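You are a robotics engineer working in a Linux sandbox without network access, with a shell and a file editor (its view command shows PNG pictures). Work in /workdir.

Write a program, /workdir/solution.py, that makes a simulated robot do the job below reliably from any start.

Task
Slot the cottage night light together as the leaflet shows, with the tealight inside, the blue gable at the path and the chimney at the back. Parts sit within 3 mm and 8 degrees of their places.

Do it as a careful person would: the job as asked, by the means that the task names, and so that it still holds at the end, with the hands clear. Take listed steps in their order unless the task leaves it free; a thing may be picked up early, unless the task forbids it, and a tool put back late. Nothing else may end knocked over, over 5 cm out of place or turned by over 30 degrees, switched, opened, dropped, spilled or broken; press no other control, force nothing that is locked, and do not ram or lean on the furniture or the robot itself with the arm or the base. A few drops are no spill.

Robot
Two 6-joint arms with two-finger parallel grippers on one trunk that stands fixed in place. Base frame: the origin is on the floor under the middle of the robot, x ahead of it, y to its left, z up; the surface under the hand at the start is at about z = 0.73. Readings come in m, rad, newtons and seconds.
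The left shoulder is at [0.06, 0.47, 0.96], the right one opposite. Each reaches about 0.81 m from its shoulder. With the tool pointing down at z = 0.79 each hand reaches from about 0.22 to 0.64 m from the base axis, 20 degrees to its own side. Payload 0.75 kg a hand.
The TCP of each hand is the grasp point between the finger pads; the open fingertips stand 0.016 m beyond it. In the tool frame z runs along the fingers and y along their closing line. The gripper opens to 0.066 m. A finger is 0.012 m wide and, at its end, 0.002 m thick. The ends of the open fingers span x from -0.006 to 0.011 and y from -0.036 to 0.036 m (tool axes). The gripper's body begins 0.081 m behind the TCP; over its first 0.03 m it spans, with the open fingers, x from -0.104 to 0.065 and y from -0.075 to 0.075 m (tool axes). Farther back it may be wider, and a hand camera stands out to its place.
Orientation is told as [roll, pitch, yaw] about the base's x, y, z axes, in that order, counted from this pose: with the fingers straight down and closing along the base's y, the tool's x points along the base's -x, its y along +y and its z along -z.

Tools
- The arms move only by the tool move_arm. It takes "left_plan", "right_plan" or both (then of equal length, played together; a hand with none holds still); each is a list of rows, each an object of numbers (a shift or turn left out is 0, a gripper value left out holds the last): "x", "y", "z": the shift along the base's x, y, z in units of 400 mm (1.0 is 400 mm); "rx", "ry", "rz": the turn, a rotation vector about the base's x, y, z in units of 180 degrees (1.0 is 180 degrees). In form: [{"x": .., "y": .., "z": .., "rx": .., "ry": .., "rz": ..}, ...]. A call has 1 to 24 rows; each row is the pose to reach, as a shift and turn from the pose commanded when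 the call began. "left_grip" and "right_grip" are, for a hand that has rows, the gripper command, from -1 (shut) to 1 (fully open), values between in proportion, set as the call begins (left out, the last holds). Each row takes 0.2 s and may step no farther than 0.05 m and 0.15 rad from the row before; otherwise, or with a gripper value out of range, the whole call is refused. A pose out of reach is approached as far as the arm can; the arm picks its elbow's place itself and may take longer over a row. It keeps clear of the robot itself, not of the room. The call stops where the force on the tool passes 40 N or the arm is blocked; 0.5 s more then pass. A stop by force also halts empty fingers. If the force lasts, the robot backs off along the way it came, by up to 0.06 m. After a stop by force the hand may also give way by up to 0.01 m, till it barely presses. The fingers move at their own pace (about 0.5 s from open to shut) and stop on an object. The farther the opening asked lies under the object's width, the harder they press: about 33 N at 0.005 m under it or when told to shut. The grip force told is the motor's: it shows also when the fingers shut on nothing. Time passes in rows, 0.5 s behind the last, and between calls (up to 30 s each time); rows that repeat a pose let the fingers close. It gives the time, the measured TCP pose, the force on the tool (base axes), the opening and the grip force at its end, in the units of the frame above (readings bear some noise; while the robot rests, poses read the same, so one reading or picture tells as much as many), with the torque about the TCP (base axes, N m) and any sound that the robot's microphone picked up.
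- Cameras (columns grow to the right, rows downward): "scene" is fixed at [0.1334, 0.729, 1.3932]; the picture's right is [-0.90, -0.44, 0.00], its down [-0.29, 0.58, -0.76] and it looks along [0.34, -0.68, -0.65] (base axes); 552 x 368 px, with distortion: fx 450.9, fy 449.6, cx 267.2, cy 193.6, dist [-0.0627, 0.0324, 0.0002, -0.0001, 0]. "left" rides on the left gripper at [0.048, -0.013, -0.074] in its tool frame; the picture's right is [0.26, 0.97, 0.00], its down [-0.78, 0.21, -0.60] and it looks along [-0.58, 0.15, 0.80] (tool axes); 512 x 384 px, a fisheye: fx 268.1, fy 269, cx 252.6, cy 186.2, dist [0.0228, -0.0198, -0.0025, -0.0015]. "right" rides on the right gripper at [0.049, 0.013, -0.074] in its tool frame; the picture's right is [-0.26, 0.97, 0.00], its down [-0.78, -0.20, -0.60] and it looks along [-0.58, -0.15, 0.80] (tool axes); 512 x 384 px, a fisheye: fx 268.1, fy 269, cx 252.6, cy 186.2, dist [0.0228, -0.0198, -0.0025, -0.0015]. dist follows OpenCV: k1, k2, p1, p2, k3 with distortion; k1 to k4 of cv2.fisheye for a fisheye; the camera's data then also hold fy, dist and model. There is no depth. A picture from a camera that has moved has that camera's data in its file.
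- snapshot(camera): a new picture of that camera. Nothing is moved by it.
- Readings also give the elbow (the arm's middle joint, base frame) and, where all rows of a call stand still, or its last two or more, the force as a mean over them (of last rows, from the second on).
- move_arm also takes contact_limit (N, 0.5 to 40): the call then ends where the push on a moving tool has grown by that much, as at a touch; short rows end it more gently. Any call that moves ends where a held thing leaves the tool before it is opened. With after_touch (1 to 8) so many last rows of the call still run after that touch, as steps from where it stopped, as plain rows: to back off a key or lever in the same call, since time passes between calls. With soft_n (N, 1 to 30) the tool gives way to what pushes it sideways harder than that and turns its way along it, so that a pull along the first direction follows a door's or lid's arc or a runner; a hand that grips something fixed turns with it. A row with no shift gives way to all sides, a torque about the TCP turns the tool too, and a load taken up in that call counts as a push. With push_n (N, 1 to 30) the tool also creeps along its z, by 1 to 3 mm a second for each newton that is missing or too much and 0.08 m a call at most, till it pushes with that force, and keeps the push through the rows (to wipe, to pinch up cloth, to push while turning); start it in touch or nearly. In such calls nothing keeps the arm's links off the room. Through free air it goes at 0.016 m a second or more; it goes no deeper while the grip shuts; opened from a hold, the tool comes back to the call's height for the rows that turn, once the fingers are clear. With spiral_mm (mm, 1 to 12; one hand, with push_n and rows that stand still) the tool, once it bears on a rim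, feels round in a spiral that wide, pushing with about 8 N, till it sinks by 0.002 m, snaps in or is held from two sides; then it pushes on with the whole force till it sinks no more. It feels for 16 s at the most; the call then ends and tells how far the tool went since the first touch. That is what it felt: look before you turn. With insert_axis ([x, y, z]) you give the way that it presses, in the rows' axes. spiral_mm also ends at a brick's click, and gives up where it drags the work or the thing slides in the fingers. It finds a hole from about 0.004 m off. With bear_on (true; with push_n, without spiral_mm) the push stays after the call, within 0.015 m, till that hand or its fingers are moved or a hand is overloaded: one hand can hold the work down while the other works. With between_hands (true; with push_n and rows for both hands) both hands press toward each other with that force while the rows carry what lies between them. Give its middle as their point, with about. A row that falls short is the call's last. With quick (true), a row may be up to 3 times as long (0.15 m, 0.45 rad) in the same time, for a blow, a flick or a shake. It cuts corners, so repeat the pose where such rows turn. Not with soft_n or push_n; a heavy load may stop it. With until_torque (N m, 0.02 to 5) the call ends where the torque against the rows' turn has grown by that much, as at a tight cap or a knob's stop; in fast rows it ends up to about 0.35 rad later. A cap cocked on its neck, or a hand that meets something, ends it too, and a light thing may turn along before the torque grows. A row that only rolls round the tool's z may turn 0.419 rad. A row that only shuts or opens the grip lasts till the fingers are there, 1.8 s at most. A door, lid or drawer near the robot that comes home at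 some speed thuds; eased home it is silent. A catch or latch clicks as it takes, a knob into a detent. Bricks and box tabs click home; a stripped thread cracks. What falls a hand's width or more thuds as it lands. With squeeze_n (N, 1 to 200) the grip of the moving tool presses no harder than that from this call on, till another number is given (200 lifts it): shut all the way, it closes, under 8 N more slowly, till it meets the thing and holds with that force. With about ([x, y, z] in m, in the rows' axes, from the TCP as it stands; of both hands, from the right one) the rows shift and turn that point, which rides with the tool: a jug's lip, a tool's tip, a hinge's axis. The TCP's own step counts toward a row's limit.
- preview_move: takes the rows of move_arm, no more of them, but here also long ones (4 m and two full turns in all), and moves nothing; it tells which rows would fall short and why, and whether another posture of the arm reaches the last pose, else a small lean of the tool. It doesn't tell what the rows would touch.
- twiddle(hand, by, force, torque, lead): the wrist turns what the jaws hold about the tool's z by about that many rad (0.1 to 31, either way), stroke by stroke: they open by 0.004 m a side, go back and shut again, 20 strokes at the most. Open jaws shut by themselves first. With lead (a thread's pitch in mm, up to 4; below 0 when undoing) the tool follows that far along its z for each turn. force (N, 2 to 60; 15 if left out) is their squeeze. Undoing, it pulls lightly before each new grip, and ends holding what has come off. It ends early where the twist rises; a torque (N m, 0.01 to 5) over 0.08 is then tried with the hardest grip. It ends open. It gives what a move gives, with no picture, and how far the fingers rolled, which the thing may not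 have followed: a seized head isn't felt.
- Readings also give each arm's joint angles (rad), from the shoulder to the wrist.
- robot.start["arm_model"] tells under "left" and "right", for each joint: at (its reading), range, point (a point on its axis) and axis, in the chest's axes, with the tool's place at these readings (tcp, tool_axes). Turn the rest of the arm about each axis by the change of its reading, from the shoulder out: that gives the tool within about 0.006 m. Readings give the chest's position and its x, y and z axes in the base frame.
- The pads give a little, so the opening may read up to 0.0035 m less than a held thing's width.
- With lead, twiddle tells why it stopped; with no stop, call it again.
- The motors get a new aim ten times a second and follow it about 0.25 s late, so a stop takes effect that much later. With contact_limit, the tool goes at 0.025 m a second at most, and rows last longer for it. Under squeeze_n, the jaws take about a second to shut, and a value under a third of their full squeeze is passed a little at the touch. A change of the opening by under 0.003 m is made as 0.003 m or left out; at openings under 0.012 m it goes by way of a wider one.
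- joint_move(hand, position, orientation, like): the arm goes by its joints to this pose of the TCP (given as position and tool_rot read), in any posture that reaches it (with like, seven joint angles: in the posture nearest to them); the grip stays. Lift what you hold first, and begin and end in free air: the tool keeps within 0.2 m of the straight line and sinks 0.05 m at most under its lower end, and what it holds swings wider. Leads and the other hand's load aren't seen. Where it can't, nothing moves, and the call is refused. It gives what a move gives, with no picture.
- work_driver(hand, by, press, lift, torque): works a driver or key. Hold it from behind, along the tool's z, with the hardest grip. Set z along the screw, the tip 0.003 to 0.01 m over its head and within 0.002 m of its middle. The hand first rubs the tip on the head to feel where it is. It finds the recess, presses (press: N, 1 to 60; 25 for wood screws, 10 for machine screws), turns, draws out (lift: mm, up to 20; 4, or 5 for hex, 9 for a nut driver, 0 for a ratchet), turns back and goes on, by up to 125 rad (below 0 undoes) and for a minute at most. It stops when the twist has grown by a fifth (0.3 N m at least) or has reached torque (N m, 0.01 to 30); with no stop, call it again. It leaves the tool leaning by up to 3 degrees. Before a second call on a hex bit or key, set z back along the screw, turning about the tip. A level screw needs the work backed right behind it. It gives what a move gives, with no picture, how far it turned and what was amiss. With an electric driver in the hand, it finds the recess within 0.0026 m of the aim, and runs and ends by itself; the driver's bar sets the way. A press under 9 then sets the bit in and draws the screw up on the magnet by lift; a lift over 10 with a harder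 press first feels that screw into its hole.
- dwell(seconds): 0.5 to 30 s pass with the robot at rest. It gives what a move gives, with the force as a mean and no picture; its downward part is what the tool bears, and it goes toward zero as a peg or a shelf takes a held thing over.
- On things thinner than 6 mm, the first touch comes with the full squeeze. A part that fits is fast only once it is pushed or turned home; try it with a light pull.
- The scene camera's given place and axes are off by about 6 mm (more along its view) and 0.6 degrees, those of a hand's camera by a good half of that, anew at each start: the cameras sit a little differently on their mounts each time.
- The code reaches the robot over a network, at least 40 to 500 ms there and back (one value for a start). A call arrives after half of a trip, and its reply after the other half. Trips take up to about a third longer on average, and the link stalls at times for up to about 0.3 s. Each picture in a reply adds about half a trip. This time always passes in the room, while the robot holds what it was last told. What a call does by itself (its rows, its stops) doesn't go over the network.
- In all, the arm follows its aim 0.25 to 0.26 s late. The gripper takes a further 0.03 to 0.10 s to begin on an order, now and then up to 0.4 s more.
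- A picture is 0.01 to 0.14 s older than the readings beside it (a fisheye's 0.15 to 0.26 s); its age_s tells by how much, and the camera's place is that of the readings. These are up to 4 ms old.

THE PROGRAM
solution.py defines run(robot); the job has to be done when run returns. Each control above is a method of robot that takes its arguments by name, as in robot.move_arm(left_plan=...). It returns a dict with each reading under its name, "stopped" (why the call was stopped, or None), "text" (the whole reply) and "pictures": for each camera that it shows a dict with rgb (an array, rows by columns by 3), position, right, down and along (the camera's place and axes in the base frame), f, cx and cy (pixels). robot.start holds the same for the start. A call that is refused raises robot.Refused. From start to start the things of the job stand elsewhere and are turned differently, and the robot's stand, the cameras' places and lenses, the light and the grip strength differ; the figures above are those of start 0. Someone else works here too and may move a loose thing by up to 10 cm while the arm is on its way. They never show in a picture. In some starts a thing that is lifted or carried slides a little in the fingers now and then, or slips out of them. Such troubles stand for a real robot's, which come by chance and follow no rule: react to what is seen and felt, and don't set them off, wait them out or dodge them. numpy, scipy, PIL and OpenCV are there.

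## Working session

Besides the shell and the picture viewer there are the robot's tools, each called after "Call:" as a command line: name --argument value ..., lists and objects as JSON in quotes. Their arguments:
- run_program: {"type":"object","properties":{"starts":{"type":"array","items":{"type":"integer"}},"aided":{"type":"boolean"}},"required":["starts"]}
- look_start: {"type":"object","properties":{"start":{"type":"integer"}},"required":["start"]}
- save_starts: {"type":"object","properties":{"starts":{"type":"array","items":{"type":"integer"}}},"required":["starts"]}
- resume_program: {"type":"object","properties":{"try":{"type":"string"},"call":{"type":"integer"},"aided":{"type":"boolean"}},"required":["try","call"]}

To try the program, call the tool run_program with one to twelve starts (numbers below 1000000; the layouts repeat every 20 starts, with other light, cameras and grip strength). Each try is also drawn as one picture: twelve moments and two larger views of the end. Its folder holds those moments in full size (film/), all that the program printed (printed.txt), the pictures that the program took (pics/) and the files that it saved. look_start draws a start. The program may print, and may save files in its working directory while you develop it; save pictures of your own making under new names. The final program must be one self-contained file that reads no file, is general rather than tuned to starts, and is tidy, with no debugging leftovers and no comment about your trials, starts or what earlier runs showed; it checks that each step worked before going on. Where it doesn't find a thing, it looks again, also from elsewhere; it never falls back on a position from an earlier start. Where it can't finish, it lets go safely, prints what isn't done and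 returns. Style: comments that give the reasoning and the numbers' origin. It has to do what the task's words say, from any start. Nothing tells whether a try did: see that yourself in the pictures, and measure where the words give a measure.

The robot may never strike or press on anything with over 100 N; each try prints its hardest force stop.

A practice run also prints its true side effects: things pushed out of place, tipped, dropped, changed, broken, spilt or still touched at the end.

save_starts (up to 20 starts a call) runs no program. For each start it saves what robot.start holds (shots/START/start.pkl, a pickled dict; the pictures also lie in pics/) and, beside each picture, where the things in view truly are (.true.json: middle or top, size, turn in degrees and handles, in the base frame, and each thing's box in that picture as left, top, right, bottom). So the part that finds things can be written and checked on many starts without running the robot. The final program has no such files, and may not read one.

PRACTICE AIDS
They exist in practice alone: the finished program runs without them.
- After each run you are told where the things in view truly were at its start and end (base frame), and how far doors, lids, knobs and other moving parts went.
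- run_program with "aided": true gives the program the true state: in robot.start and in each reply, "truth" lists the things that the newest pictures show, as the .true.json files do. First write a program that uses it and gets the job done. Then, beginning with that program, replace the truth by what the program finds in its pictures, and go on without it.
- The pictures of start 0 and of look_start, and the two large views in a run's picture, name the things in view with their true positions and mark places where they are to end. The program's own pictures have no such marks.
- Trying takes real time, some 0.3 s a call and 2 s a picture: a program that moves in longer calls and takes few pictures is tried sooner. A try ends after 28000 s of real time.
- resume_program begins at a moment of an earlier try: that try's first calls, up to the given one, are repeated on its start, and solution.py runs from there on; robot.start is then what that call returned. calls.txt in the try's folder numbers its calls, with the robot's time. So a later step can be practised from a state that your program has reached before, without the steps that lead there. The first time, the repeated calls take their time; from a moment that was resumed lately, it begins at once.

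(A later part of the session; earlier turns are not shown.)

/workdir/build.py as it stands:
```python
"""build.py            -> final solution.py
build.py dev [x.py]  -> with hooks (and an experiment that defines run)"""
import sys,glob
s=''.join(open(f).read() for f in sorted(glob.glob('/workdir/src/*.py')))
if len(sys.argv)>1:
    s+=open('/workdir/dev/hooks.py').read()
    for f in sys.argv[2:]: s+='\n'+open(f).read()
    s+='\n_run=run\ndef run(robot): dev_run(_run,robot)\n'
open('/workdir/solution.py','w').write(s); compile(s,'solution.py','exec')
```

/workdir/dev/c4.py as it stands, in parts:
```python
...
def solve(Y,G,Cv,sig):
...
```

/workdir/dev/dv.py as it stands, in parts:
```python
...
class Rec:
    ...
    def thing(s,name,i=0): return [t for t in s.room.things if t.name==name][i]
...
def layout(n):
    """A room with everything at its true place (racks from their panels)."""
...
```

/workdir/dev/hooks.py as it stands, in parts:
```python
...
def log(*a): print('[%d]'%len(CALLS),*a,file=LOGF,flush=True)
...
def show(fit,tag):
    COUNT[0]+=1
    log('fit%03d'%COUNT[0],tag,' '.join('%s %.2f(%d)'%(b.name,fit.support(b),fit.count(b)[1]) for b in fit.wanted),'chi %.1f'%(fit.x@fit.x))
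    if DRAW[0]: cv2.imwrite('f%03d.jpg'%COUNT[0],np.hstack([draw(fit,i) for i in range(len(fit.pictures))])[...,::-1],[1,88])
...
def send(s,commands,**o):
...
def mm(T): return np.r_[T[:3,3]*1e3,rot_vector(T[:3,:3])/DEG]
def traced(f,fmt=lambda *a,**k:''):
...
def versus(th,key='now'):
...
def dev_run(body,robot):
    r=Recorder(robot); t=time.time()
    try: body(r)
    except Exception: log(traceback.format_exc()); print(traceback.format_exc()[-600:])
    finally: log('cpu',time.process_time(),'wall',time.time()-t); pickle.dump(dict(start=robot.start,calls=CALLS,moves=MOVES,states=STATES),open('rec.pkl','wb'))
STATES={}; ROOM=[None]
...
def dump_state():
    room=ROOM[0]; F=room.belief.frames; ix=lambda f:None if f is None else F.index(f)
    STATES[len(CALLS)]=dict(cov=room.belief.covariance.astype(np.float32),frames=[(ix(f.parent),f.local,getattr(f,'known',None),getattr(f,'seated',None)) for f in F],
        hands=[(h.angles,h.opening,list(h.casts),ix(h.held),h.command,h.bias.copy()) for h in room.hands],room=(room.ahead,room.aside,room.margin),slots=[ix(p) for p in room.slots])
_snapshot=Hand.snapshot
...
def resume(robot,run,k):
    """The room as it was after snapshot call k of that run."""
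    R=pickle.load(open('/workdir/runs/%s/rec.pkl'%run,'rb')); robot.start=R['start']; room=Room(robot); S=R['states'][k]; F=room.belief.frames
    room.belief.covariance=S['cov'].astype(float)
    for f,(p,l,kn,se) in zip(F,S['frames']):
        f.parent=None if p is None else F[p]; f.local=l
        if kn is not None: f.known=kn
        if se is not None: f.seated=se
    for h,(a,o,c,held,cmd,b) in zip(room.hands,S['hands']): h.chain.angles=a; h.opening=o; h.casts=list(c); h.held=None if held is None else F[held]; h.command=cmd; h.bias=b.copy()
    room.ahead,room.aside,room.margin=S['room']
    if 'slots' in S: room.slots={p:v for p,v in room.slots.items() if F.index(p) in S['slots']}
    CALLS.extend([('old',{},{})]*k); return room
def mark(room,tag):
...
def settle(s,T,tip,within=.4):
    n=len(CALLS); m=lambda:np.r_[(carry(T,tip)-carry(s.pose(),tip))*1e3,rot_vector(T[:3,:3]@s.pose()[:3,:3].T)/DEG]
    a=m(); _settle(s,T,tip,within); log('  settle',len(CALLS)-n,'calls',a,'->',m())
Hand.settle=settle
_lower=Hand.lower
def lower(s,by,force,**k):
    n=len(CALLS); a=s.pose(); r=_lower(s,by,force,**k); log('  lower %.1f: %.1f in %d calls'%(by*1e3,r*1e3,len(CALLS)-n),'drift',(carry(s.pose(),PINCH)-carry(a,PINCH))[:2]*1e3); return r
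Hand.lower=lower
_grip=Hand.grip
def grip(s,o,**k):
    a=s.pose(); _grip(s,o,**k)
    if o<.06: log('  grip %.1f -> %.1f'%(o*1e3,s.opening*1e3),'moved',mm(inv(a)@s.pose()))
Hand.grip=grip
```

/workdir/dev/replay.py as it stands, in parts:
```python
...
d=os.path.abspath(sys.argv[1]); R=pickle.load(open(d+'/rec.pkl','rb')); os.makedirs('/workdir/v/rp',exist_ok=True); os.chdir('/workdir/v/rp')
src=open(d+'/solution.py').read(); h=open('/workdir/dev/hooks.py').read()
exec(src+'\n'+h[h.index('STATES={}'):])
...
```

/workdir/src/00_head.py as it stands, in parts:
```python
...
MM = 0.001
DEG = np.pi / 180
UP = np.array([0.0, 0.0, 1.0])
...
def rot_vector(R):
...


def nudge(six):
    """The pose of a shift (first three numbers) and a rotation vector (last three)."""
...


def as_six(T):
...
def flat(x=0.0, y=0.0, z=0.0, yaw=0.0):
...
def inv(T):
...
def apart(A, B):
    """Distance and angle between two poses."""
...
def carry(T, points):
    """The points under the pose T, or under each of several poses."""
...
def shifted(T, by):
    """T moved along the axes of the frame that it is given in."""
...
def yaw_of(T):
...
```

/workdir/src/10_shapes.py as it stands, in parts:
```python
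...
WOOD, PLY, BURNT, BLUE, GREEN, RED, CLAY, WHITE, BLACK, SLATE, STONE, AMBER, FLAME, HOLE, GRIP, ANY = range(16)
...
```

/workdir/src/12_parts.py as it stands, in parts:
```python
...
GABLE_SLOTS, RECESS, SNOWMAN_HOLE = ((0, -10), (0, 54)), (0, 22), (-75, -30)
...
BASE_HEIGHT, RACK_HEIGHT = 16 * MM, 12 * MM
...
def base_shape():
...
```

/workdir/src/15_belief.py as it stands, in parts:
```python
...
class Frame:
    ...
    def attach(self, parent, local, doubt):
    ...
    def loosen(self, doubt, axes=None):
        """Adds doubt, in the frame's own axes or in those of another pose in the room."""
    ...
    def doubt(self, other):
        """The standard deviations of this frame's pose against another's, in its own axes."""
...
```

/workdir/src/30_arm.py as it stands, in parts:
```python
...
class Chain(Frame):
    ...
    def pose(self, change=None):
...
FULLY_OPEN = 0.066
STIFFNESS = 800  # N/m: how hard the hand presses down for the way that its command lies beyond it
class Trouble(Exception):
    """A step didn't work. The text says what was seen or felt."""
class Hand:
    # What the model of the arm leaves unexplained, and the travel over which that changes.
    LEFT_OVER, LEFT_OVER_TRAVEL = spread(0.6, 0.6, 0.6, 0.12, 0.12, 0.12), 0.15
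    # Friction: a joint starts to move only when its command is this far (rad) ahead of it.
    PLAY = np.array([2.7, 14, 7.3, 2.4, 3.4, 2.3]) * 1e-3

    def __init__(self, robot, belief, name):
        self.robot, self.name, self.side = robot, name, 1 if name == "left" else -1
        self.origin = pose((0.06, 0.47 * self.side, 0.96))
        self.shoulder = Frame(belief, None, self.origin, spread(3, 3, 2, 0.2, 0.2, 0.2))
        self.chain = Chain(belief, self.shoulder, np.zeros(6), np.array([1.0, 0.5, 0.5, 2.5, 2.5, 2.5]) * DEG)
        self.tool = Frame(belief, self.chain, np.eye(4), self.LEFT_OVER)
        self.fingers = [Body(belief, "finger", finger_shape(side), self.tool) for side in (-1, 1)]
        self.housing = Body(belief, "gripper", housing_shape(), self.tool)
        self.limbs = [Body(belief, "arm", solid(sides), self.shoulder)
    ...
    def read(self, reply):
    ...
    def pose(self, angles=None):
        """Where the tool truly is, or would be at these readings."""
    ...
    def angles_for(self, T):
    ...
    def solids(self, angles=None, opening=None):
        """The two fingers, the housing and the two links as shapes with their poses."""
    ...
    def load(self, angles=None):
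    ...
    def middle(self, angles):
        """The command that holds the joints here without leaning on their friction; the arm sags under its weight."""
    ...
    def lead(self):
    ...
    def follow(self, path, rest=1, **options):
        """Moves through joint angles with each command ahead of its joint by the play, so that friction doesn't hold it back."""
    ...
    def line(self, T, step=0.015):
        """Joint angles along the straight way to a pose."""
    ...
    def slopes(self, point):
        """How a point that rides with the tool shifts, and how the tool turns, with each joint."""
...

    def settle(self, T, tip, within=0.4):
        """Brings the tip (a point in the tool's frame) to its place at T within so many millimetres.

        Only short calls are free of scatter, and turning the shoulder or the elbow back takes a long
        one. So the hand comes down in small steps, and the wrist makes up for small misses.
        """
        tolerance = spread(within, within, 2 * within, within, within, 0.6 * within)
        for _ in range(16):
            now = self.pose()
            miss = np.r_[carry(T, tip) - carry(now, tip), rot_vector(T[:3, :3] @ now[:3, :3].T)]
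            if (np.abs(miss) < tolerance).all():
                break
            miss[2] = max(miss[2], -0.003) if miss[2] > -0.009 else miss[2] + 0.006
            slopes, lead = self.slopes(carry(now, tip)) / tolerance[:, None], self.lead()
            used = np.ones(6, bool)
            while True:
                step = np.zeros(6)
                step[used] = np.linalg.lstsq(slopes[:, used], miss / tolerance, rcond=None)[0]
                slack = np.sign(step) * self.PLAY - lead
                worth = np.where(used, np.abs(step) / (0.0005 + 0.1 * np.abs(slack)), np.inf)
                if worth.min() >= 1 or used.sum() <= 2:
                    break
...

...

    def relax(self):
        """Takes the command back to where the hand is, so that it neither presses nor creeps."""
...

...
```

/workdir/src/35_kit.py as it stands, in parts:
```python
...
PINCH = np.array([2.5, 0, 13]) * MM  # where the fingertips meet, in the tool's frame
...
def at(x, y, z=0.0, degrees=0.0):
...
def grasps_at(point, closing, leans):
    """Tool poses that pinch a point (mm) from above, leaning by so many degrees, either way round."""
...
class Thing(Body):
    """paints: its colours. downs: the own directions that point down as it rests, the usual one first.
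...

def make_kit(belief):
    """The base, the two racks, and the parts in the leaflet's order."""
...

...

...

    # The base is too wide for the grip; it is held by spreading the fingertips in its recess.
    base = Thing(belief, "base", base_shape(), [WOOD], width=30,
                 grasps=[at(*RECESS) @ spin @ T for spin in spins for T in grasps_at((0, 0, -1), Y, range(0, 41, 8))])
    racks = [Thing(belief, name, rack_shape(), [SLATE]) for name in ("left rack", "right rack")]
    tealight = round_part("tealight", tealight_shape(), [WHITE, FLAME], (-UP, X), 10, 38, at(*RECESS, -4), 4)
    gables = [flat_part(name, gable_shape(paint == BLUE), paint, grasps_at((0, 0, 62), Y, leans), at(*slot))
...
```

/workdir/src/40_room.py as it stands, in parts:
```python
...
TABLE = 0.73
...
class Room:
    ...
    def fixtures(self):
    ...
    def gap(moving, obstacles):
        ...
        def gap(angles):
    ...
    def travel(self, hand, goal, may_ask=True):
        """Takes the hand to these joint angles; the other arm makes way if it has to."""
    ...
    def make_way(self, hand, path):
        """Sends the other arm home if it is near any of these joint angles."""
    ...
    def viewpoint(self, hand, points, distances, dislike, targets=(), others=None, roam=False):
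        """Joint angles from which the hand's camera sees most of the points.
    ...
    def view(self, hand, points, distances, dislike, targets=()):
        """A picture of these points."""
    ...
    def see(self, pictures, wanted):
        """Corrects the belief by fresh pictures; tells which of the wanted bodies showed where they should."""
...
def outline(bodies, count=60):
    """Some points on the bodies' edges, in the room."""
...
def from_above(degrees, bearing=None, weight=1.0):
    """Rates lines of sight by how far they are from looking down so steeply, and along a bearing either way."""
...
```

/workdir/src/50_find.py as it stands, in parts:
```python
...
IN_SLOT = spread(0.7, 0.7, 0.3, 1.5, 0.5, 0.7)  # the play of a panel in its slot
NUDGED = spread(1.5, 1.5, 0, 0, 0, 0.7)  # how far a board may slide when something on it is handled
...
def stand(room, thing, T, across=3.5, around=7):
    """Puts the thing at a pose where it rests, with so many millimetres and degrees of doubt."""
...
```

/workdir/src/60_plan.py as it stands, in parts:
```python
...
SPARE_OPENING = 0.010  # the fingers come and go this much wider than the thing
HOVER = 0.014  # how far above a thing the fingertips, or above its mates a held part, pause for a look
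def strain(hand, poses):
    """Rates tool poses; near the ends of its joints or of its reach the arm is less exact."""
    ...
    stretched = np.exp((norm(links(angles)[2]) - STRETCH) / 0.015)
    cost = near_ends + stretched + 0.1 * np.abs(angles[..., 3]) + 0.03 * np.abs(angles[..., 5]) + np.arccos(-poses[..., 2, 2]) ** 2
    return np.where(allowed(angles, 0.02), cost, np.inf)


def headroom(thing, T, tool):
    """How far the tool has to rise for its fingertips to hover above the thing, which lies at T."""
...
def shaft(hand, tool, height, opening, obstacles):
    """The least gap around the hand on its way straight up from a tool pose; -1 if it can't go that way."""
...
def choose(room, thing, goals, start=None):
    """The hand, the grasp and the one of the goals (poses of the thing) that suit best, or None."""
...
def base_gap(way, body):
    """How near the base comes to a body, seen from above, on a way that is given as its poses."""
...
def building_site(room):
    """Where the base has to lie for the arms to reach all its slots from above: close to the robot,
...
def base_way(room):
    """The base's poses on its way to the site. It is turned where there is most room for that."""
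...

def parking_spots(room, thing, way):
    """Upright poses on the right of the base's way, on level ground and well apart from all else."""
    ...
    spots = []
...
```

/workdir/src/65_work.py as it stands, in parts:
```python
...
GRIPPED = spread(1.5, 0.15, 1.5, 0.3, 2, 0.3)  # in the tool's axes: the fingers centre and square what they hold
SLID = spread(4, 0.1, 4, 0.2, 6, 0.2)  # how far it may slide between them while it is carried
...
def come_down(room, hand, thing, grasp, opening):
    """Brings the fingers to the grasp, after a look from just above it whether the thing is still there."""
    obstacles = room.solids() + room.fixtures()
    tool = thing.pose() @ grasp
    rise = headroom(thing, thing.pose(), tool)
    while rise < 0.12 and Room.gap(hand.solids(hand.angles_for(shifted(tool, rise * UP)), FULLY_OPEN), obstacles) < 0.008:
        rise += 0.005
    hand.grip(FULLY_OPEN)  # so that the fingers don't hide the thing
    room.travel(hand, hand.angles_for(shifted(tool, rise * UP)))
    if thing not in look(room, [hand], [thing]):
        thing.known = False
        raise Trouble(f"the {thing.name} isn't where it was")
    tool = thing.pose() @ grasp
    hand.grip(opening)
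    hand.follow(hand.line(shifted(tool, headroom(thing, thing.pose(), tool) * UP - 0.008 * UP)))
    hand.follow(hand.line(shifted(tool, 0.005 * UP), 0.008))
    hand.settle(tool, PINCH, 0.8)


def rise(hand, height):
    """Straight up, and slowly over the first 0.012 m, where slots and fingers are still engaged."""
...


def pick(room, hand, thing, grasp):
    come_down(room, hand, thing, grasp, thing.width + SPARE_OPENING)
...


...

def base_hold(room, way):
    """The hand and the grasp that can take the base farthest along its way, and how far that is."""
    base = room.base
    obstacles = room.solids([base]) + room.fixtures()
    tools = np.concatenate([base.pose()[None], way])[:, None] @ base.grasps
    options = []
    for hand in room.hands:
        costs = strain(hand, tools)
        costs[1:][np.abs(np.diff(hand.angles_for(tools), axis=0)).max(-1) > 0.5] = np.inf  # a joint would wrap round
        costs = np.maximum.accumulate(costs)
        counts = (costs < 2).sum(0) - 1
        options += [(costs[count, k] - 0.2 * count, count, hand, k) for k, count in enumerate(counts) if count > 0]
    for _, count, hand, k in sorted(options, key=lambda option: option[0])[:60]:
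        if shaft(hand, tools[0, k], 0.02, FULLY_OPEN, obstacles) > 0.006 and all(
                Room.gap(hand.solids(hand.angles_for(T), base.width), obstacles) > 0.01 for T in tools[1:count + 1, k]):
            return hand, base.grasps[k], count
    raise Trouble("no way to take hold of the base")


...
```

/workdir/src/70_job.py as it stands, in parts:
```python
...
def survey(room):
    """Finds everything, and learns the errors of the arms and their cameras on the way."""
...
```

```bash
cd /workdir; python - <<'EOF'
p='src/35_kit.py'; s=open(p).read()
a=s.index('    # The base is too wide'); b=s.index('    racks = [')
s=s[:a]+'    base = Thing(belief, "base", base_shape(), [WOOD])\n'+s[b:]
s=s.replace('(-UP, X), 10, 38, at(*RECESS, -4), 4)','(-UP, X), 16, 38, at(*RECESS, -10), 10)')
s=s.replace('''def make_kit(belief):''','''# The base is too wide for the grip, so it is pinched between its edge and the recess or a fence slot:
# the grasp, the width there, and how much wider the fingers may be as they go in.
BASE_HOLDS = [(T, width * MM, play * MM) for point, width, play in
              (((0, 60.5, -4), 39.2, 12), ((65, -73.7, -3), 12.7, 2.6), ((-65, -73.7, -3), 12.7, 2.6))
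              for T in grasps_at(point, Y, range(-44, 45, 4))]


def make_kit(belief):''')
open(p,'w').write(s)

p='src/60_plan.py'; s=open(p).read()
s=s.replace("np.arccos(-poses[..., 2, 2]) ** 2","2 * (1 + poses[..., 2, 2])")
s=s.replace('''def parking_spots(''','''def base_hold(room, way):
    """The hand and the one of BASE_HOLDS that can take the base farthest along its way, and how far that is."""
    obstacles = room.solids([room.base]) + room.fixtures()
    grasps, widths, plays = map(np.array, zip(*BASE_HOLDS))
    tools = np.concatenate([room.base.pose()[None], way])[:, None] @ grasps
    options = []
    for hand in room.hands:
        costs = np.maximum.accumulate(strain(hand, tools))
        counts = (costs < 2).sum(0) - 1
        options += [(costs[count, k] + 0.002 / plays[k] - 0.2 * count, count, hand, k) for k, count in enumerate(counts) if count > 0]
    for _, count, hand, k in sorted(options, key=lambda option: option[0])[:60]:
        if shaft(hand, tools[0, k], 0.03, widths[k] + plays[k], obstacles) > 0.003 and all(
                Room.gap(hand.solids(hand.angles_for(T), widths[k]), obstacles) > 0.003 for T in tools[1:count + 1, k]):
            return hand, BASE_HOLDS[k], count
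    raise Trouble("no way to take hold of the base")


def parking_spots(''')
open(p,'w').write(s)

p='src/30_arm.py'; s=open(p).read()
s=s.replace('''            if (np.abs(miss) < tolerance).all():
                break
''','''            if (np.abs(miss) < tolerance).all() or self.pressing() > 4:
                break
''')
s=s.replace('''    def settle(self''','''    def pressing(self):
        """About how many newtons the hand presses down: what the command leads by beyond the play."""
        beyond = self.command - self.middle(self.angles) - self.lead()
        return -STIFFNESS * self.slopes(self.pose()[:3, 3])[2] @ beyond

    def settle(self''')
a=s.index('    def lower('); b=s.index('    def relax(')
s=s[:a]+'''    def lower(self, way, force, step=0.002):
        """Goes down along a way (a shift) to its end, or until it presses so hard; tells whether it got there."""
        top, depth = self.pose()[2, 3], -way[2]

        def rates():
            return np.linalg.solve(self.slopes(self.pose()[:3, 3]), np.r_[way / depth, 0, 0, 0])
        slack = np.where(np.abs(rates()) > 0.3, np.sign(rates()) * self.PLAY - self.lead(), 0)
        asked = gone = 0.0
        while gone < depth - 0.0005 and (asked - gone) * STIFFNESS < force:
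            more = np.clip(depth - gone, 0.0015, step)
            self.send([self.command + more * rates() + slack])
            asked, gone, slack = asked + more, top - self.pose()[2, 3], 0
        return gone >= depth - 0.0005

'''+s[b:]
open(p,'w').write(s)

p='src/65_work.py'; s=open(p).read()
a=s.index('    tool = thing.pose() @ grasp\n    hand.grip(opening)'); b=s.index('def rise(')
s=s[:a]+'''    tool = thing.pose() @ grasp
    rise = headroom(thing, thing.pose(), tool) - HOVER
    hand.grip(opening)
    hand.follow(hand.line(shifted(tool, (rise + 0.009) * UP)))
    hand.settle(shifted(tool, (rise + 0.004) * UP), PINCH, 0.6)
    if rise > 0.01:
        hand.follow(hand.line(shifted(tool, 0.005 * UP), 0.008))
    hand.settle(tool, PINCH, 0.8)
    if (hand.pose() - tool)[2, 3] > 0.003:
        lift(hand, rise + HOVER)
        raise Trouble(f"the fingers met something on their way down to the {thing.name}")


'''+s[b:]
s=s.replace('def rise(hand','def lift(hand').replace('    rise(hand,','    lift(hand,')
a=s.index('def pick(')
s=s[:a]+'''def take(room, hand, thing, grasp, width, play):
    """Comes down on a thing and grips it; from then on it rides with the tool."""
    come_down(room, hand, thing, grasp, width + play)
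    hand.relax()
    hand.grip(0)
    found = hand.opening
    if not max(width - 0.004, 0.0015) < found < width + 0.002:  # the pads give by up to 0.0035 m
        let_go(hand, thing, max(width + play, found + 0.004))
        raise Trouble(f"the fingers closed to {found / MM:.0f} mm on the {thing.name}")
    off = as_six(inv(hand.pose()) @ thing.pose() @ grasp)
    thing.attach(hand.tool, nudge(off * (1, 0, 1, 0, 1, 0)) @ inv(grasp), np.zeros(6))
    thing.loosen(GRIPPED, hand.pose())


def let_go(hand, thing, opening):
    hand.relax()
    hand.grip(opening)
    hand.held = None
    lift(hand, headroom(thing, thing.pose(), hand.pose()))


def pick(room, hand, part, grasp):
    take(room, hand, part, grasp, part.width, SPARE_OPENING)
    hand.held = part
    if part in room.slots:
        room.slots.pop(part)[0].loosen(NUDGED)
    lift(hand, 0.03)


def drag_base(room, way):
    """Slides the base along its way, as far as one hold allows."""
    base = room.base
    hand, (grasp, width, play), count = base_hold(room, way)
    room.make_way(hand, hand.angles_for(way[:count] @ grasp))
    take(room, hand, base, grasp, width, play)
    path = hand.angles_for(way[:count] @ inv(base.local))
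    hand.follow(path, rest=2)
    for _ in range(3):
        # The arm is soft and stays behind by what the base's friction takes, so it is led on by that.
        if apart(base.pose(), way[count - 1])[0] > 0.002:
            hand.send([hand.command + 0.9 * (path[-1] - hand.angles)] * 2)
    hand.relax()
    stand(room, base, flat(*base.pose()[:2, 3], TABLE + BASE_HEIGHT, yaw_of(base.pose())))
    let_go(hand, base, width + play)
    hand.grip(FULLY_OPEN)
    if base not in room.see([room.view(hand, outline([base]), (0.2, 0.28), from_above(70))], [base] + hand.fingers):
        raise Trouble("the base didn't follow the hand")


# ---------------------------------------------------------------------------------------------
# Slotting a part in
# ---------------------------------------------------------------------------------------------

def aim(room, part, height):
    """Where the part has to be at this height above its seat: its mates lean a little, and it goes with them."""
    T = shifted(room.base.pose() @ part.seat, height * UP)
    offs = [carry(mate.pose() @ inv(room.base.pose() @ mate.seat), T[:3, 3]) - T[:3, 3] for mate in part.mates]
    return shifted(T, np.mean(offs, axis=0) * (1, 1, 0)) if offs else T


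def foot(part):
    """The middle of the part's lowest edge, in its own frame."""
    return part.shape.corners[:, 2].min() * UP * (part.name != "roof")


def post_watcher(room, hand, part):
    """Sets the other hand's camera where it sees the part go in; tells which hands can look."""
    tools = [aim(room, part, height) @ inv(part.local) for height in (0, part.entry + HOVER)]
    others = [solid for T in tools for solid in hand.solids(hand.angles_for(T))]
    points = part.shape.points[::len(part.shape.points) // 40 + 1]
    points = np.vstack([carry(aim(room, part, height), points) for height in (0, part.entry)])
    dislike = from_above(30, aim(room, part, 0)[:3, :3] @ (0.82, 0.57, 0), 0.5)
    for distances in ((0.12, 0.2), (0.2, 0.32)):
        angles = room.viewpoint(hand.partner, points, distances, dislike, [room.base], others)
        if angles is not None:
            hand.partner.grip(FULLY_OPEN)
            room.travel(hand.partner, angles, may_ask=False)
            return room.hands
    return [hand]


def slot_in(room, hand, part):
    base = room.base
    room.travel(hand, hand.angles_for(aim(room, part, part.entry + HOVER) @ inv(part.local)))
    hands = post_watcher(room, hand, part)
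    wanted = [part, base, *part.mates]

    def height():
        return (carry(inv(base.pose()), carry(part.pose(), foot(part))) - carry(part.seat, foot(part)))[2]

    def bring(above, aside=0.0):
        goal = aim(room, part, part.entry + above) @ pose((0, aside, 0))
        hand.settle(goal @ inv(part.local), carry(part.local, foot(part)), 0.3)

    part.loosen(SLID, hand.pose())
    if part not in look(room, hands, wanted):
        raise Trouble(f"the {part.name} doesn't show in the fingers")
    bring(0.005)
    for aside in np.array([0, 0, 0.5, -0.5, 0, 1, -1]) * MM:
        look(room, hands, wanted)
        bring(0.0015, aside)
        hand.lower((part.entry - 0.004 - height()) * UP, 3)
        if height() < part.entry - 0.0025:
            break
        lift(hand, 0.005)
    else:
        raise Trouble(f"the {part.name} doesn't go in")
    way = carry(aim(room, part, -0.002), foot(part)) - carry(aim(room, part, height()), foot(part))
    hand.lower(way, 5, 0.004)
    look(room, hands, wanted)
    if height() > 0.0015:
        raise Trouble(f"the {part.name} sticks {height() / MM:.0f} mm above its place")
    part.attach(base, part.seat, IN_SLOT)
    let_go(hand, part, part.width + SPARE_OPENING)
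    base.loosen(NUDGED * 0.3)
    part.seated = part in look(room, hands, wanted)
'''
open(p,'w').write(s)

p='dev/hooks.py'; s=open(p).read()
a=s.index("_lower=Hand.lower"); b=s.index("_grip=Hand.grip")
s=s[:a]+'''_lower=Hand.lower
def lower(s,way,force,*a_):
    n=len(CALLS); a=s.pose(); r=_lower(s,way,force,*a_); log('  lower %.1f in %d calls:'%(-way[2]*1e3,len(CALLS)-n),(carry(s.pose(),PINCH)-carry(a,PINCH))*1e3,'press %.1f'%s.pressing(),offs(s.held)); return r
Hand.lower=lower
def offs(p):
    if p is None: return ''
    room=ROOM[0]; A=aim(room,p,p.entry); T=inv(A)@p.pose(); return 'off %s %s'%(((carry(T,foot(p))-foot(p))*1e3).round(1),(rot_vector(T[:3,:3])/DEG).round(1))
_look=look
def look(room,hands,wanted):
    r=_look(room,hands,wanted); p=wanted[0]
    if any(h.held is p for h in hands) or p.parent is room.base: log('  look',offs(p),'sd',(p.doubt(room.base)*[1e3,1e3,1e3,57,57,57]).round(1))
    return r
slot_in=traced(slot_in,lambda room,h,p:'%s %s'%(h.name,p.name))
'''+s[b:]
s=s.replace("'%s %.2f(%d)'%(b.name,","'%s %.2f(%d)'%(b.name[:6],")
s=s.replace("for b in fit.wanted),'chi","for b in fit.wanted if b.name!='finger'),'chi")
s=s.replace("log('  settle',len(CALLS)-n,'calls',a,'->',m())","log('  settle',len(CALLS)-n,'calls',a[:3].round(1),'->',m().round(1))")
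s=s.replace("'moved',mm(inv(a)@s.pose()))","'moved',mm(inv(a)@s.pose())[:3].round(1))")
open(p,'w').write(s)
EOF
cat > dev/p4.py <<'EOF'
from dv import *
for n in eval(sys.argv[1]):
    room=layout(n); out=''; t=time.time()
    for p in room.parts:
        if p not in room.slots and p.known and base_gap(base_way(room),p).min()<.02: p.local=flat(.45,-.5)
    for _ in range(5):
        if apart(room.base.pose(),building_site(room))[0]<.006 and abs(yaw_of(room.base.pose()))<4*DEG: break
        way=base_way(room)
        try: h,(G,w,pl),c=base_hold(room,way)
        except Trouble as e: out+=str(e); break
        out+=' | %s w%.0f lean%.0f %d/%d'%(h.name,w*1e3,np.arccos(-G[2,2].clip(-1,1))/DEG,c,len(way)); room.base.local=inv(room.table.pose())@way[c-1]
    print(n,out,'%.1fs'%(time.time()-t))
EOF
export OMP_NUM_THREADS=1 OPENBLAS_NUM_THREADS=1; python dev/p4.py "range(20)"
```

```text
0  | right w13 lean8 31/31 2.0s
1  | right w13 lean0 30/30 2.1s
2  | right w13 lean16 25/25 1.6s
3  | right w13 lean8 32/32 1.9s
4  | left w39 lean12 21/21 1.7s
5  | left w39 lean20 24/24 1.7s
6  | right w13 lean4 27/27 1.9s
7  | left w39 lean12 25/25 2.0s
8  | left w13 lean16 35/35 2.2s
9  | left w39 lean16 41/41 2.8s
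10  | left w39 lean12 13/13 1.0s
11  | left w39 lean0 13/13 1.2s
12  | left w13 lean24 30/30 2.4s
13  | left w39 lean8 28/28 1.8s
14  | left w13 lean8 31/31 2.0s
15  | right w13 lean0 32/32 2.1s
16  | left w13 lean12 30/30 2.0s
17  | left w39 lean4 27/27 1.9s
18  | left w13 lean12 39/39 2.5s
19  | left w39 lean20 29/29 2.2s
```

```bash
cd /workdir; cat > dev/x5.py <<'EOF'
def run(robot):
    if FROM: room=resume(robot,*FROM)
    else: room=Room(robot); survey(room); mark(room,'surveyed')
    for _ in range(4):
        if apart(room.base.pose(),building_site(room))[0]<.008 and abs(yaw_of(room.base.pose()))<4*DEG: break
        drag_base(room,base_way(room)); log(versus(room.base),mm(room.base.pose()))
        mark(room,'base')
    for p in room.parts[:UPTO]:
        if p.seated: continue
        h,G,g=choose(room,p,room.base.pose()@p.seat@p.twins); p.seat=p.seat@p.twins[g]
        pick(room,h,p,G); slot_in(room,h,p); log(versus(p),'|',versus(room.base)); mark(room,p.name)
        if not p.seated: break
EOF
python - <<'EOF'
p='/workdir/dev/hooks.py'; s=open(p).read()
s=s.replace("slots=[ix(p) for p in room.slots])","slots=[ix(p) for p in room.slots],seats=[p.seat for p in room.parts])")
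s=s.replace("    CALLS.extend(","    for p,T in zip(room.parts,S.get('seats',[])):\n        if p.seated or any(h.held is p for h in room.hands): p.seat=T\n    CALLS.extend(")
open(p,'w').write(s)
EOF
echo "FROM=('013_start0',92); UPTO=3" > dev/cfg.py; python build.py dev dev/cfg.py dev/x5.py
```

```text
(no output)
```

Call:
resume_program --try "013_start0" --call 92 --aided true

```text
start 0: the program ran to its end; ended at 514 s after 227 calls; force stops 0; side effects: none; picture: runs/014_start0/film.png
truly, at the start (base frame, m): cottage base middle [0.483, -0.01, 0.738], turned -95.0 degrees; door gable middle [0.476, 0.388, 0.783], turned -78.0 degrees; side wall panel middle [0.41, 0.374, 0.76], turned -78.0 degrees; tabbed tree half middle [0.348, 0.36, 0.769], turned -78.0 degrees; picket fence middle [0.288, 0.348, 0.753], turned -78.0 degrees; window gable middle [0.501, 0.27, 0.783], turned -78.0 degrees; side wall panel middle [0.435, 0.256, 0.76], turned -78.0 degrees; tabbed tree half middle [0.373, 0.243, 0.769], turned -78.0 degrees; picket fence middle [0.313, 0.23, 0.753], turned -78.0 degrees; pointed tree half middle [0.443, -0.36, 0.769], turned -91.0 degrees; pointed tree half middle [0.508, -0.361, 0.769], turned -91.0 degrees; battery tealight middle [0.464, -0.259, 0.762], turned -98.0 degrees; cottage roof middle [0.583, -0.396, 0.772], turned -73.0 degrees; chimney pot middle [0.596, -0.224, 0.743], turned 88.0 degrees; snowman figure middle [0.432, -0.471, 0.755], turned -146.0 degrees; roof board middle [0.415, -0.284, 0.736], turned -91.0 degrees
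truly, at the end (base frame, m): cottage base middle [0.338, 0.047, 0.738], turned 0.0 degrees; door gable middle [0.338, 0.037, 0.785], turned 0.0 degrees; side wall panel middle [0.41, 0.374, 0.76], turned -78.0 degrees; tabbed tree half middle [0.348, 0.36, 0.769], turned -78.0 degrees; picket fence middle [0.288, 0.348, 0.753], turned -78.0 degrees; window gable middle [0.338, 0.101, 0.785], turned 0.0 degrees; side wall panel middle [0.435, 0.256, 0.76], turned -78.0 degrees; tabbed tree half middle [0.373, 0.243, 0.769], turned -78.0 degrees; picket fence middle [0.313, 0.23, 0.753], turned -78.0 degrees; pointed tree half middle [0.443, -0.36, 0.769], turned -91.0 degrees; pointed tree half middle [0.508, -0.361, 0.769], turned -91.0 degrees; battery tealight middle [0.338, 0.069, 0.756], turned -129.0 degrees; cottage roof middle [0.659, -0.413, 0.766], turned -77.0 degrees; chimney pot middle [0.596, -0.224, 0.743], turned 88.0 degrees; snowman figure middle [0.432, -0.471, 0.755], turned -146.0 degrees; wall board middle [0.394, 0.309, 0.736], turned -78.0 degrees
```

```bash
cd /workdir; cut -c1-190 runs/014_start0/log.txt | sed 's/  */ /g'
```

```text
[92] > drag_base 30
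[92] > come_down right base lean 8
[96] fit001 ok base 0.98(438) chi 2.1
[97] grip 15.3 -> 15.0 moved [-0. -0.2 0.1]
[100] settle 2 calls [-0.3 0.1 -5.4] -> [-0.5 -0. -1. -0.2 -0.1 0.2]
[102] settle 2 calls [-0.5 -0. -7.4] -> [ 0.5 0.5 -1.4 0.1 0.1 -0.2]
[102] < come_down 0.2s
[104] grip 0.0 -> 12.3 moved [-0.1 -0.1 0. ]
[112] grip 15.3 -> 15.4 moved [-0.7 -0.2 -0.4]
[116] fit002 ok base 0.98(543) chi 3.1
[116] < drag_base 0.7s
[116] base off [2.3 4.2 0.7] yaw 0.9 tilt 0.0/0 [340.34 51.18 746.71 0.01 0.02 0.9 ]
[117] MARK base
[117] > come_down right tealight lean 20
[122] fit003 ok tealig 0.95(83) chi 1.0
[123] grip 48.0 -> 47.9 moved [-0. 0. -0.]
[126] settle 2 calls [-0.4 0. -5.2] -> [-0. 0.6 -0.9 0.1 -0. -0.2]
[128] settle 1 calls [ 0.3 0.5 -4. ] -> [ 0.1 0.3 -1.2 0.1 -0.2 -0.2]
[128] < come_down 0.2s
[130] grip 0.0 -> 35.7 moved [ 0.1 0.1 -0.1]
[131] > slot_in right tealight
[138] fit004 ok tealig 0.91(134) base 0.96(853) chi 10.9
[138] look off [-2.6 -1.7 12.3] [-0.1 -0.2 0.2] sd [0.2 0.2 0.2 0.4 0.3 0.3]
[143] settle 5 calls [ 3. 0.2 -7.4] -> [-0.2 0.2 -0.5 0. -0. 0. ]
[147] fit005 ok tealig 0.89(135) base 0.96(831) chi 6.1
[147] look off [-0.5 -0.6 5.3] [-0.1 0.1 -0. ] sd [0.1 0.1 0.1 0.3 0.3 0.3]
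[150] settle 3 calls [ 0.7 0.3 -3.8] -> [ 0.2 0.3 0.5 0.1 -0.1 0. ]
[153] lower 5.0 in 3 calls: [ 0.42 -0.02 -4.91] press -0.0 off [ 0.3 -0.2 -4. ] [-0.2 0.2 -0.3]
[157] lower 8.0 in 4 calls: [ 0.43 1.12 -5.83] press 5.1 off [ 0.1 1.1 -9.8] [ 0.2 0.1 -0.1]
[161] fit006 ok tealig 0.90(119) base 0.95(738) chi 3.6
[161] look off [ 0.3 0.8 -9.9] [0.1 0.1 0.1] sd [0.1 0.1 0.1 0.2 0.2 0.3]
[163] grip 48.0 -> 47.6 moved [ 0. 0.1 -0.1]
[168] fit007 ok tealig 0.96(129) base 0.93(903) chi 2.4
[168] look off [ 0.2 0.2 -9.7] [-0.2 -0.1 0. ] sd [0.2 0.2 0.2 0.5 0.4 0.7]
[168] < slot_in 5.0s
[168] tealight off [2. 5.8 2. ] yaw 100.0 tilt 0.4/0 | base off [2.1 5.6 1. ] yaw 0.9 tilt 0.2/0
[169] MARK tealight
[169] > come_down left blue gable lean 2
[173] fit008 ok blue g 0.93(103) chi 1.9
[174] grip 14.0 -> 14.0 moved [ 0.2 -0.4 -0.2]
[178] settle 3 calls [-0.1 0.5 -4.5] -> [ 0.6 0.2 0.7 -0.2 -0.4 0.1]
[182] settle 3 calls [ 1. 0.1 -4.4] -> [ 0.3 -0.4 0.9 -0. -0.2 -0.2]
[182] < come_down 0.2s
[184] grip 0.0 -> 2.8 moved [-0.2 -0.1 -0.1]
[185] > slot_in left blue gable
[194] fit009 ok blue g 0.92(181) base 0.88(616) chi 13.5
[194] look off [ 0.9 1.1 11.2] [ 0.3 -0.1 0.2] sd [0.4 0.2 0.3 0.2 0.4 0.2]
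[206] settle 12 calls [-0.9 -1.1 -6.2] -> [-0.1 0. -0.4 -0.2 -0.1 -0. ]
[210] fit010 ok blue g 0.93(181) base 0.86(622) chi 5.6
[210] look off [-0.1 0.4 5.4] [ 0.2 0.1 -0. ] sd [0.3 0.2 0.3 0.1 0.3 0.1]
[226] settle 16 calls [ 0.1 -0.5 -3.9] -> [-0.4 -0. -0.2 -0.1 0. -0.2]
[230] lower 5.7 in 4 calls: [-0.31 -0.23 -6.21] press 1.0 off [ 0.1 -0.3 -4.5] [-0. -0.1 -0.3]
[236] lower 7.0 in 6 calls: [ 0.07 -2.11 -5.35] press 7.0 off [ 0.5 -2.9 -9.9] [-0.4 -0.4 -0.3]
[240] fit011 ok blue g 0.77(170) base 0.84(611) chi 10.2
[240] look off [ 0.5 -1.7 -9.8] [-0.1 -0.4 -0.3] sd [0.3 0.2 0.2 0.1 0.3 0.1]
[242] grip 14.0 -> 14.0 moved [ 0.1 -0. -0.2]
[247] fit012 ok blue g 0.95(218) base 0.86(620) chi 2.8
[247] look off [-0. -0.2 -9.6] [-0.1 0.1 -0.1] sd [0.3 0.2 0.2 0.2 0.3 0.2]
[247] < slot_in 2.7s
[247] blue gable off [1.2 5.1 1.3] yaw 0.8 tilt 0.2/0 | base off [1. 5.2 1.2] yaw 0.9 tilt 0.1/0
[248] MARK blue gable
[248] > come_down left window gable lean 2
[252] fit013 ok window 0.95(91) chi 0.9
[253] grip 14.0 -> 14.0 moved [-0. 0.1 -0.3]
[257] settle 3 calls [-1.4 0.6 -6.6] -> [ 0.5 -0.3 -0.7 -0. -0.2 -0.1]
[260] settle 2 calls [-0.4 0.2 -5.8] -> [-0.5 0.2 -1.4 0.1 0.2 0.1]
[260] < come_down 0.3s
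[262] grip 0.0 -> 2.8 moved [ 0.1 -0.1 -0.4]
[263] > slot_in left window gable
[270] fit014 ok window 0.87(271) base 0.91(534) chi 1.8
[270] look off [-0.9 0.8 13.5] [ 0.1 0.1 -0.1] sd [0.3 0.2 0.3 0.1 0.3 0.1]
[278] settle 8 calls [ 0.9 -0.8 -8.5] -> [-0.1 -0.3 0.5 -0.2 -0.1 0.1]
[282] fit015 ok window 0.87(251) base 0.86(519) chi 4.9
[282] look off [-0.3 -0.5 4.7] [-0. 0.2 -0. ] sd [0.3 0.1 0.2 0.1 0.2 0.1]
[286] settle 4 calls [ 0.3 0.5 -3.2] -> [-0.2 0. -0.2 -0.2 0.1 -0.1]
[290] lower 5.7 in 4 calls: [-0.17 -1.55 -3.53] press 3.6 off [ 0.2 -1.8 -1.8] [ 0.1 -0.2 -0. ]
[295] fit016 ok window 0.86(246) base 0.88(494) chi 3.6
[295] look off [-0.2 -1.6 2.6] [0.1 0. 0.1] sd [0.2 0.1 0.2 0.1 0.2 0.1]
[298] settle 3 calls [ 0.2 1.6 -1.1] -> [-0.1 -0.3 -0.3 -0.1 -0. -0. ]
[302] lower 5.8 in 4 calls: [-0.36 -0.05 -7.31] press 0.9 off [-0.4 0.1 -5.5] [-0.1 0.2 0. ]
[307] lower 6.0 in 5 calls: [ 0.17 -2.02 -4.06] press 7.0 off [ 0.1 -2.5 -9.6] [-0.5 -0.2 -0. ]
[311] fit017 ok window 0.81(224) base 0.87(457) chi 8.5
[311] look off [-0.2 -1.4 -9.3] [-0.3 0.1 -0. ] sd [0.2 0.1 0.2 0.1 0.2 0.1]
[313] grip 14.0 -> 14.0 moved [-0. -0.2 -0.2]
[318] fit018 ok window 0.94(241) base 0.86(540) chi 2.7
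[318] look off [-0. -0.2 -9.5] [-0.3 0.1 0. ] sd [0.3 0.2 0.2 0.2 0.2 0.1]
[318] < slot_in 5.6s
[318] window gable off [-0.2 5.2 1.3] yaw 1.0 tilt 0.4/0 | base off [0.6 5.1 1.1] yaw 0.9 tilt 0.1/0
[319] MARK window gable
[319] cpu 16.237918838 wall 299.3602283000946
```

```bash
cd /workdir; python - <<'EOF'
p='src/30_arm.py'; s=open(p).read()
a=s.index('    def lower('); b=s.index('    def relax(')
s=s[:a]+'''    def lower(self, way, force, step=0.002):
        """Goes down along a way (a shift) to its end, or until it presses so hard; tells whether it got there.

        A command that merely lay lower would also press outward, so the push is asked of each joint as a torque.
        """
        top, depth, slopes = self.pose()[2, 3], -way[2], self.slopes(self.pose()[:3, 3])
        rates = np.linalg.solve(slopes, np.r_[way / depth, 0, 0, 0])
        start = self.command + np.where(np.abs(rates) > 0.3, np.sign(rates) * self.PLAY - self.lead(), 0)
        asked = gone = 0.0
        while gone < depth - 0.0005 and (asked - gone) * STIFFNESS < force:
            more = np.clip(depth - gone, 0.0015, step)
            self.send([start + (gone + more) * rates - (asked - gone) * STIFFNESS * slopes[2] / self.GAINS])
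            asked, gone = asked + more, top - self.pose()[2, 3]
        return gone >= depth - 0.0005

'''+s[b:]
s=s.replace('''2.4, 3.4, 2.3]) * 1e-3
''','''2.4, 3.4, 2.3]) * 1e-3
    GAINS = np.array([43, 265, 227, 78, 37, 10.4])  # N m for each radian that a joint trails its command
''')
open(p,'w').write(s)
EOF
cat > dev/x6.py <<'EOF'
def run(robot):
    room=resume(robot,*FROM); DRAW[0]=False; base=room.base
    part=room.parts[2]
    hand,G,g=choose(room,part,room.base.pose()@part.seat@part.twins); part.seat=part.seat@part.twins[g]
    pick(room,hand,part,G)
    room.travel(hand, hand.angles_for(aim(room, part, part.entry + HOVER) @ inv(part.local)))
    hands = post_watcher(room, hand, part); wanted=[part,base]
    part.loosen(SLID, hand.pose()); look(room,hands,wanted)
    def height(): return (carry(inv(base.pose()), carry(part.pose(), foot(part))) - carry(part.seat, foot(part)))[2]
    def bring(above,x,y):
        goal = aim(room, part, part.entry + above) @ pose((x*MM, y*MM, 0)); hand.settle(goal @ inv(part.local), carry(part.local, foot(part)), 0.3)
    for x,y in ((0,0),(0,.6),(0,-.6),(0,1.1),(0,-1.1),(0,1.6),(0,-1.6),(0,2.3),(1,0),(-1,0),(1.5,0)):
        log('== aside',x,y); bring(.005,x,y); look(room,hands,wanted); bring(.0015,x,y); log('   before',offs(part))
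        hand.lower((part.entry - 0.004 - height()) * UP, 4)
        lift(hand,(part.entry+.008-height()))
EOF
echo "FROM=('014_start0',248)" > dev/cfg.py; python build.py dev dev/cfg.py dev/x6.py; sed -n '1p;246,249p' runs/014_start0/calls.txt; wc -l runs/014_start0/calls.txt
```

```text
1 1.1 s joint_move
246 440.0 s snapshot
247 440.1 s snapshot
248 440.6 s snapshot
249 442.6 s move_arm
319 runs/014_start0/calls.txt
```

Call:
resume_program --try "014_start0" --call 248 --aided true

```text
start 0: the program ran to its end; ended at 441 s after 0 calls; force stops 0; side effects: none; picture: runs/015_start0/film.png
truly, at the start (base frame, m): cottage base middle [0.483, -0.01, 0.738], turned -95.0 degrees; door gable middle [0.476, 0.388, 0.783], turned -78.0 degrees; side wall panel middle [0.41, 0.374, 0.76], turned -78.0 degrees; tabbed tree half middle [0.348, 0.36, 0.769], turned -78.0 degrees; picket fence middle [0.288, 0.348, 0.753], turned -78.0 degrees; window gable middle [0.501, 0.27, 0.783], turned -78.0 degrees; side wall panel middle [0.435, 0.256, 0.76], turned -78.0 degrees; tabbed tree half middle [0.373, 0.243, 0.769], turned -78.0 degrees; picket fence middle [0.313, 0.23, 0.753], turned -78.0 degrees; pointed tree half middle [0.443, -0.36, 0.769], turned -91.0 degrees; pointed tree half middle [0.508, -0.361, 0.769], turned -91.0 degrees; battery tealight middle [0.464, -0.259, 0.762], turned -98.0 degrees; cottage roof middle [0.583, -0.396, 0.772], turned -73.0 degrees; chimney pot middle [0.596, -0.224, 0.743], turned 88.0 degrees; snowman figure middle [0.432, -0.471, 0.755], turned -146.0 degrees; roof board middle [0.415, -0.284, 0.736], turned -91.0 degrees
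truly, at the end (base frame, m): cottage base middle [0.338, 0.047, 0.738], turned 0.0 degrees; door gable middle [0.338, 0.037, 0.785], turned 0.0 degrees; side wall panel middle [0.41, 0.374, 0.76], turned -78.0 degrees; tabbed tree half middle [0.348, 0.36, 0.769], turned -78.0 degrees; picket fence middle [0.288, 0.348, 0.753], turned -78.0 degrees; window gable middle [0.501, 0.27, 0.783], turned -78.0 degrees; side wall panel middle [0.435, 0.256, 0.76], turned -78.0 degrees; tabbed tree half middle [0.373, 0.243, 0.769], turned -78.0 degrees; picket fence middle [0.313, 0.23, 0.753], turned -78.0 degrees; pointed tree half middle [0.443, -0.36, 0.769], turned -91.0 degrees; pointed tree half middle [0.508, -0.361, 0.769], turned -91.0 degrees; battery tealight middle [0.338, 0.069, 0.756], turned -129.0 degrees; cottage roof middle [0.659, -0.413, 0.766], turned -77.0 degrees; chimney pot middle [0.596, -0.224, 0.743], turned 88.0 degrees; snowman figure middle [0.432, -0.471, 0.755], turned -146.0 degrees; wall board middle [0.394, 0.309, 0.736], turned -78.0 degrees
                                                                     ~~~~^^^^^^^
  File "solution.py", line 2026, in room_init
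    def room_init(s,robot): _room_init(s,robot); ROOM[0]=s
                            ~~~~~~~~~~^^^^^^^^^
  File "solution.py", line 1182, in __init__
    self.hands = self.left, self.right = [Hand(robot, self.belief, name) for name in ("left", "right")]
                                          ~~~~^^^^^^^^^^^^^^^^^^^^^^^^^^
  File "solution.py", line 891, in __init__
    data = robot.start["pictures"][name]
           ~~~~~~~~~~~~~~~~~~~~~~~^^^^^^
KeyError: 'right'
```

```bash
cd /workdir; grep -E 'aside|lower|before|settle|Trouble|cpu' runs/015_start0/log.txt | cut -c1-190 | sed 's/  */ /g' | awk '/settle/{n=n" "$3; next} {print $0 (/lower/? " settles:" n : ""); if(/lower/) n=""}'
```

```text
[0] cpu 0.58740632 wall 0.07197928428649902
```

```bash
cd /workdir; sed -i 's/pickle.dump(dict(start=robot.start,/pickle.dump(dict(start=r.start,/' dev/hooks.py; python - <<'EOF'
import pickle
a=pickle.load(open('runs/013_start0/rec.pkl','rb')); b=pickle.load(open('runs/014_start0/rec.pkl','rb')); b['start']=a['start']; pickle.dump(b,open('runs/014_start0/rec.pkl','wb'))
EOF
python build.py dev dev/cfg.py dev/x6.py
```

```text
(no output)
```

Call:
resume_program --try "014_start0" --call 248 --aided true

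```text
start 0: the program ran to its end; ended at 762 s after 375 calls; force stops 0; side effects: cottage gable2 is still touched; picture: runs/016_start0/film.png
truly, at the start (base frame, m): cottage base middle [0.483, -0.01, 0.738], turned -95.0 degrees; door gable middle [0.476, 0.388, 0.783], turned -78.0 degrees; side wall panel middle [0.41, 0.374, 0.76], turned -78.0 degrees; tabbed tree half middle [0.348, 0.36, 0.769], turned -78.0 degrees; picket fence middle [0.288, 0.348, 0.753], turned -78.0 degrees; window gable middle [0.501, 0.27, 0.783], turned -78.0 degrees; side wall panel middle [0.435, 0.256, 0.76], turned -78.0 degrees; tabbed tree half middle [0.373, 0.243, 0.769], turned -78.0 degrees; picket fence middle [0.313, 0.23, 0.753], turned -78.0 degrees; pointed tree half middle [0.443, -0.36, 0.769], turned -91.0 degrees; pointed tree half middle [0.508, -0.361, 0.769], turned -91.0 degrees; battery tealight middle [0.464, -0.259, 0.762], turned -98.0 degrees; cottage roof middle [0.583, -0.396, 0.772], turned -73.0 degrees; chimney pot middle [0.596, -0.224, 0.743], turned 88.0 degrees; snowman figure middle [0.432, -0.471, 0.755], turned -146.0 degrees; roof board middle [0.415, -0.284, 0.736], turned -91.0 degrees
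truly, at the end (base frame, m): cottage base middle [0.337, 0.048, 0.738], turned 0.0 degrees; door gable middle [0.338, 0.038, 0.785], turned 0.0 degrees; side wall panel middle [0.41, 0.374, 0.76], turned -78.0 degrees; tabbed tree half middle [0.348, 0.36, 0.769], turned -78.0 degrees; picket fence middle [0.288, 0.348, 0.753], turned -78.0 degrees; window gable middle [0.339, 0.102, 0.803], turned 0.0 degrees; side wall panel middle [0.435, 0.256, 0.76], turned -78.0 degrees; tabbed tree half middle [0.373, 0.243, 0.769], turned -78.0 degrees; picket fence middle [0.313, 0.23, 0.753], turned -78.0 degrees; pointed tree half middle [0.443, -0.36, 0.769], turned -91.0 degrees; pointed tree half middle [0.508, -0.361, 0.769], turned -91.0 degrees; battery tealight middle [0.337, 0.071, 0.756], turned -129.0 degrees; cottage roof middle [0.659, -0.413, 0.766], turned -77.0 degrees; chimney pot middle [0.596, -0.224, 0.743], turned 88.0 degrees; snowman figure middle [0.432, -0.471, 0.755], turned -146.0 degrees; wall board middle [0.394, 0.309, 0.736], turned -78.0 degrees
```

```bash
cd /workdir; grep -E 'aside|lower|before|settle|Trouble|cpu' runs/016_start0/log.txt | cut -c1-190 | sed 's/  */ /g' | awk '/settle/{n=n" "$3; next} {print $0 (/lower/? " settles:" n : ""); if(/lower/) n=""}'
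```

```text
[270] == aside 0 0
[306] before off [ 0.6 -0.8 2.8] [-0.2 -0.3 0.2]
[311] lower 6.8 in 5 calls: [ 0.15 -0.56 -4.22] press 4.2 off [ 0.6 -1.6 -1.4] [-0.4 -0.2 -0. ] settles: 2 3 16 16
[312] == aside 0 0.6
[326] before off [0. 0.7 1.8] [-0.1 -0.1 0.1]
[329] lower 5.8 in 3 calls: [-0.32 -0.05 -5.71] press 1.0 off [-0.3 0.6 -4. ] [-0.2 -0.1 0.1] settles: 8 2
[330] == aside 0 -0.6
[354] before off [-0. -0.4 2.1] [ 0. -0. 0.]
[358] lower 6.1 in 4 calls: [-0.62 0.68 -6. ] press 1.7 off [-0.7 0.3 -3.9] [ 0. -0. -0.1] settles: 10 10
[359] == aside 0 1.1
[382] before off [-0.2 1.3 1. ] [0. 0.2 0. ]
[386] lower 5.0 in 4 calls: [-0.63 -0.26 -6.32] press 1.3 off [-0.8 0.9 -5.3] [-0.2 0.2 -0.1] settles: 16 3
[387] == aside 0 -1.1
[419] before off [ 0. -1.1 1.3] [0.1 0.1 0. ]
[423] lower 5.3 in 4 calls: [-0.22 0.57 -2.52] press 4.1 off [-0.1 -0.7 -1.2] [ 0. 0.1 -0. ] settles: 16 12
[424] == aside 0 1.6
[452] before off [-0.2 1.6 1. ] [-0.1 0.1 0.1]
[456] lower 5.0 in 4 calls: [-1.46 -0.3 -5.21] press 2.3 off [-1.1 1.5 -4.3] [ 0. -0.3 0.1] settles: 16 8
[457] == aside 0 -1.6
[481] before off [-0.6 -2.2 0.9] [-0.2 0.2 -0.1]
[484] lower 4.9 in 3 calls: [ 0.72 -0.5 -0.72] press 3.8 off [ 0.6 -2.8 0.2] [-0.2 -0.2 -0. ] settles: 4 16
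[485] == aside 0 2.3
[519] before off [1.9 2.2 2.4] [-0.1 -0.3 -0.1]
[523] lower 6.4 in 4 calls: [-0.09 -0.55 -2.23] press 4.2 off [1.9 1.4 0.1] [-0.3 -0.4 0.1] settles: 14 16
[524] == aside 1 0
[546] before off [ 0.9 -0.2 1.5] [-0.1 0. 0.1]
[549] lower 5.5 in 3 calls: [-0.72 0.17 -5.41] press 1.2 off [ 0.2 -0.1 -3.9] [-0.1 0.1 0.2] settles: 14 4
[550] == aside -1 0
[586] before off [-1.2 0.7 1.9] [0.2 0. 0. ]
[590] lower 5.9 in 4 calls: [ 0.39 0.23 -6.12] press 1.8 off [-0.6 0.6 -4.2] [-0.1 -0.1 0.1] settles: 16 16
[591] == aside 1.5 0
[618] before off [1.3 0.1 1.6] [-0.1 0. -0.1]
[622] lower 5.6 in 4 calls: [ 0.43 -0.01 -1.62] press 4.6 off [ 2.4 0.1 -0. ] [-0.1 -0.5 0.1] settles: 9 14
[623] cpu 10.734300626 wall 393.07870411872864
```

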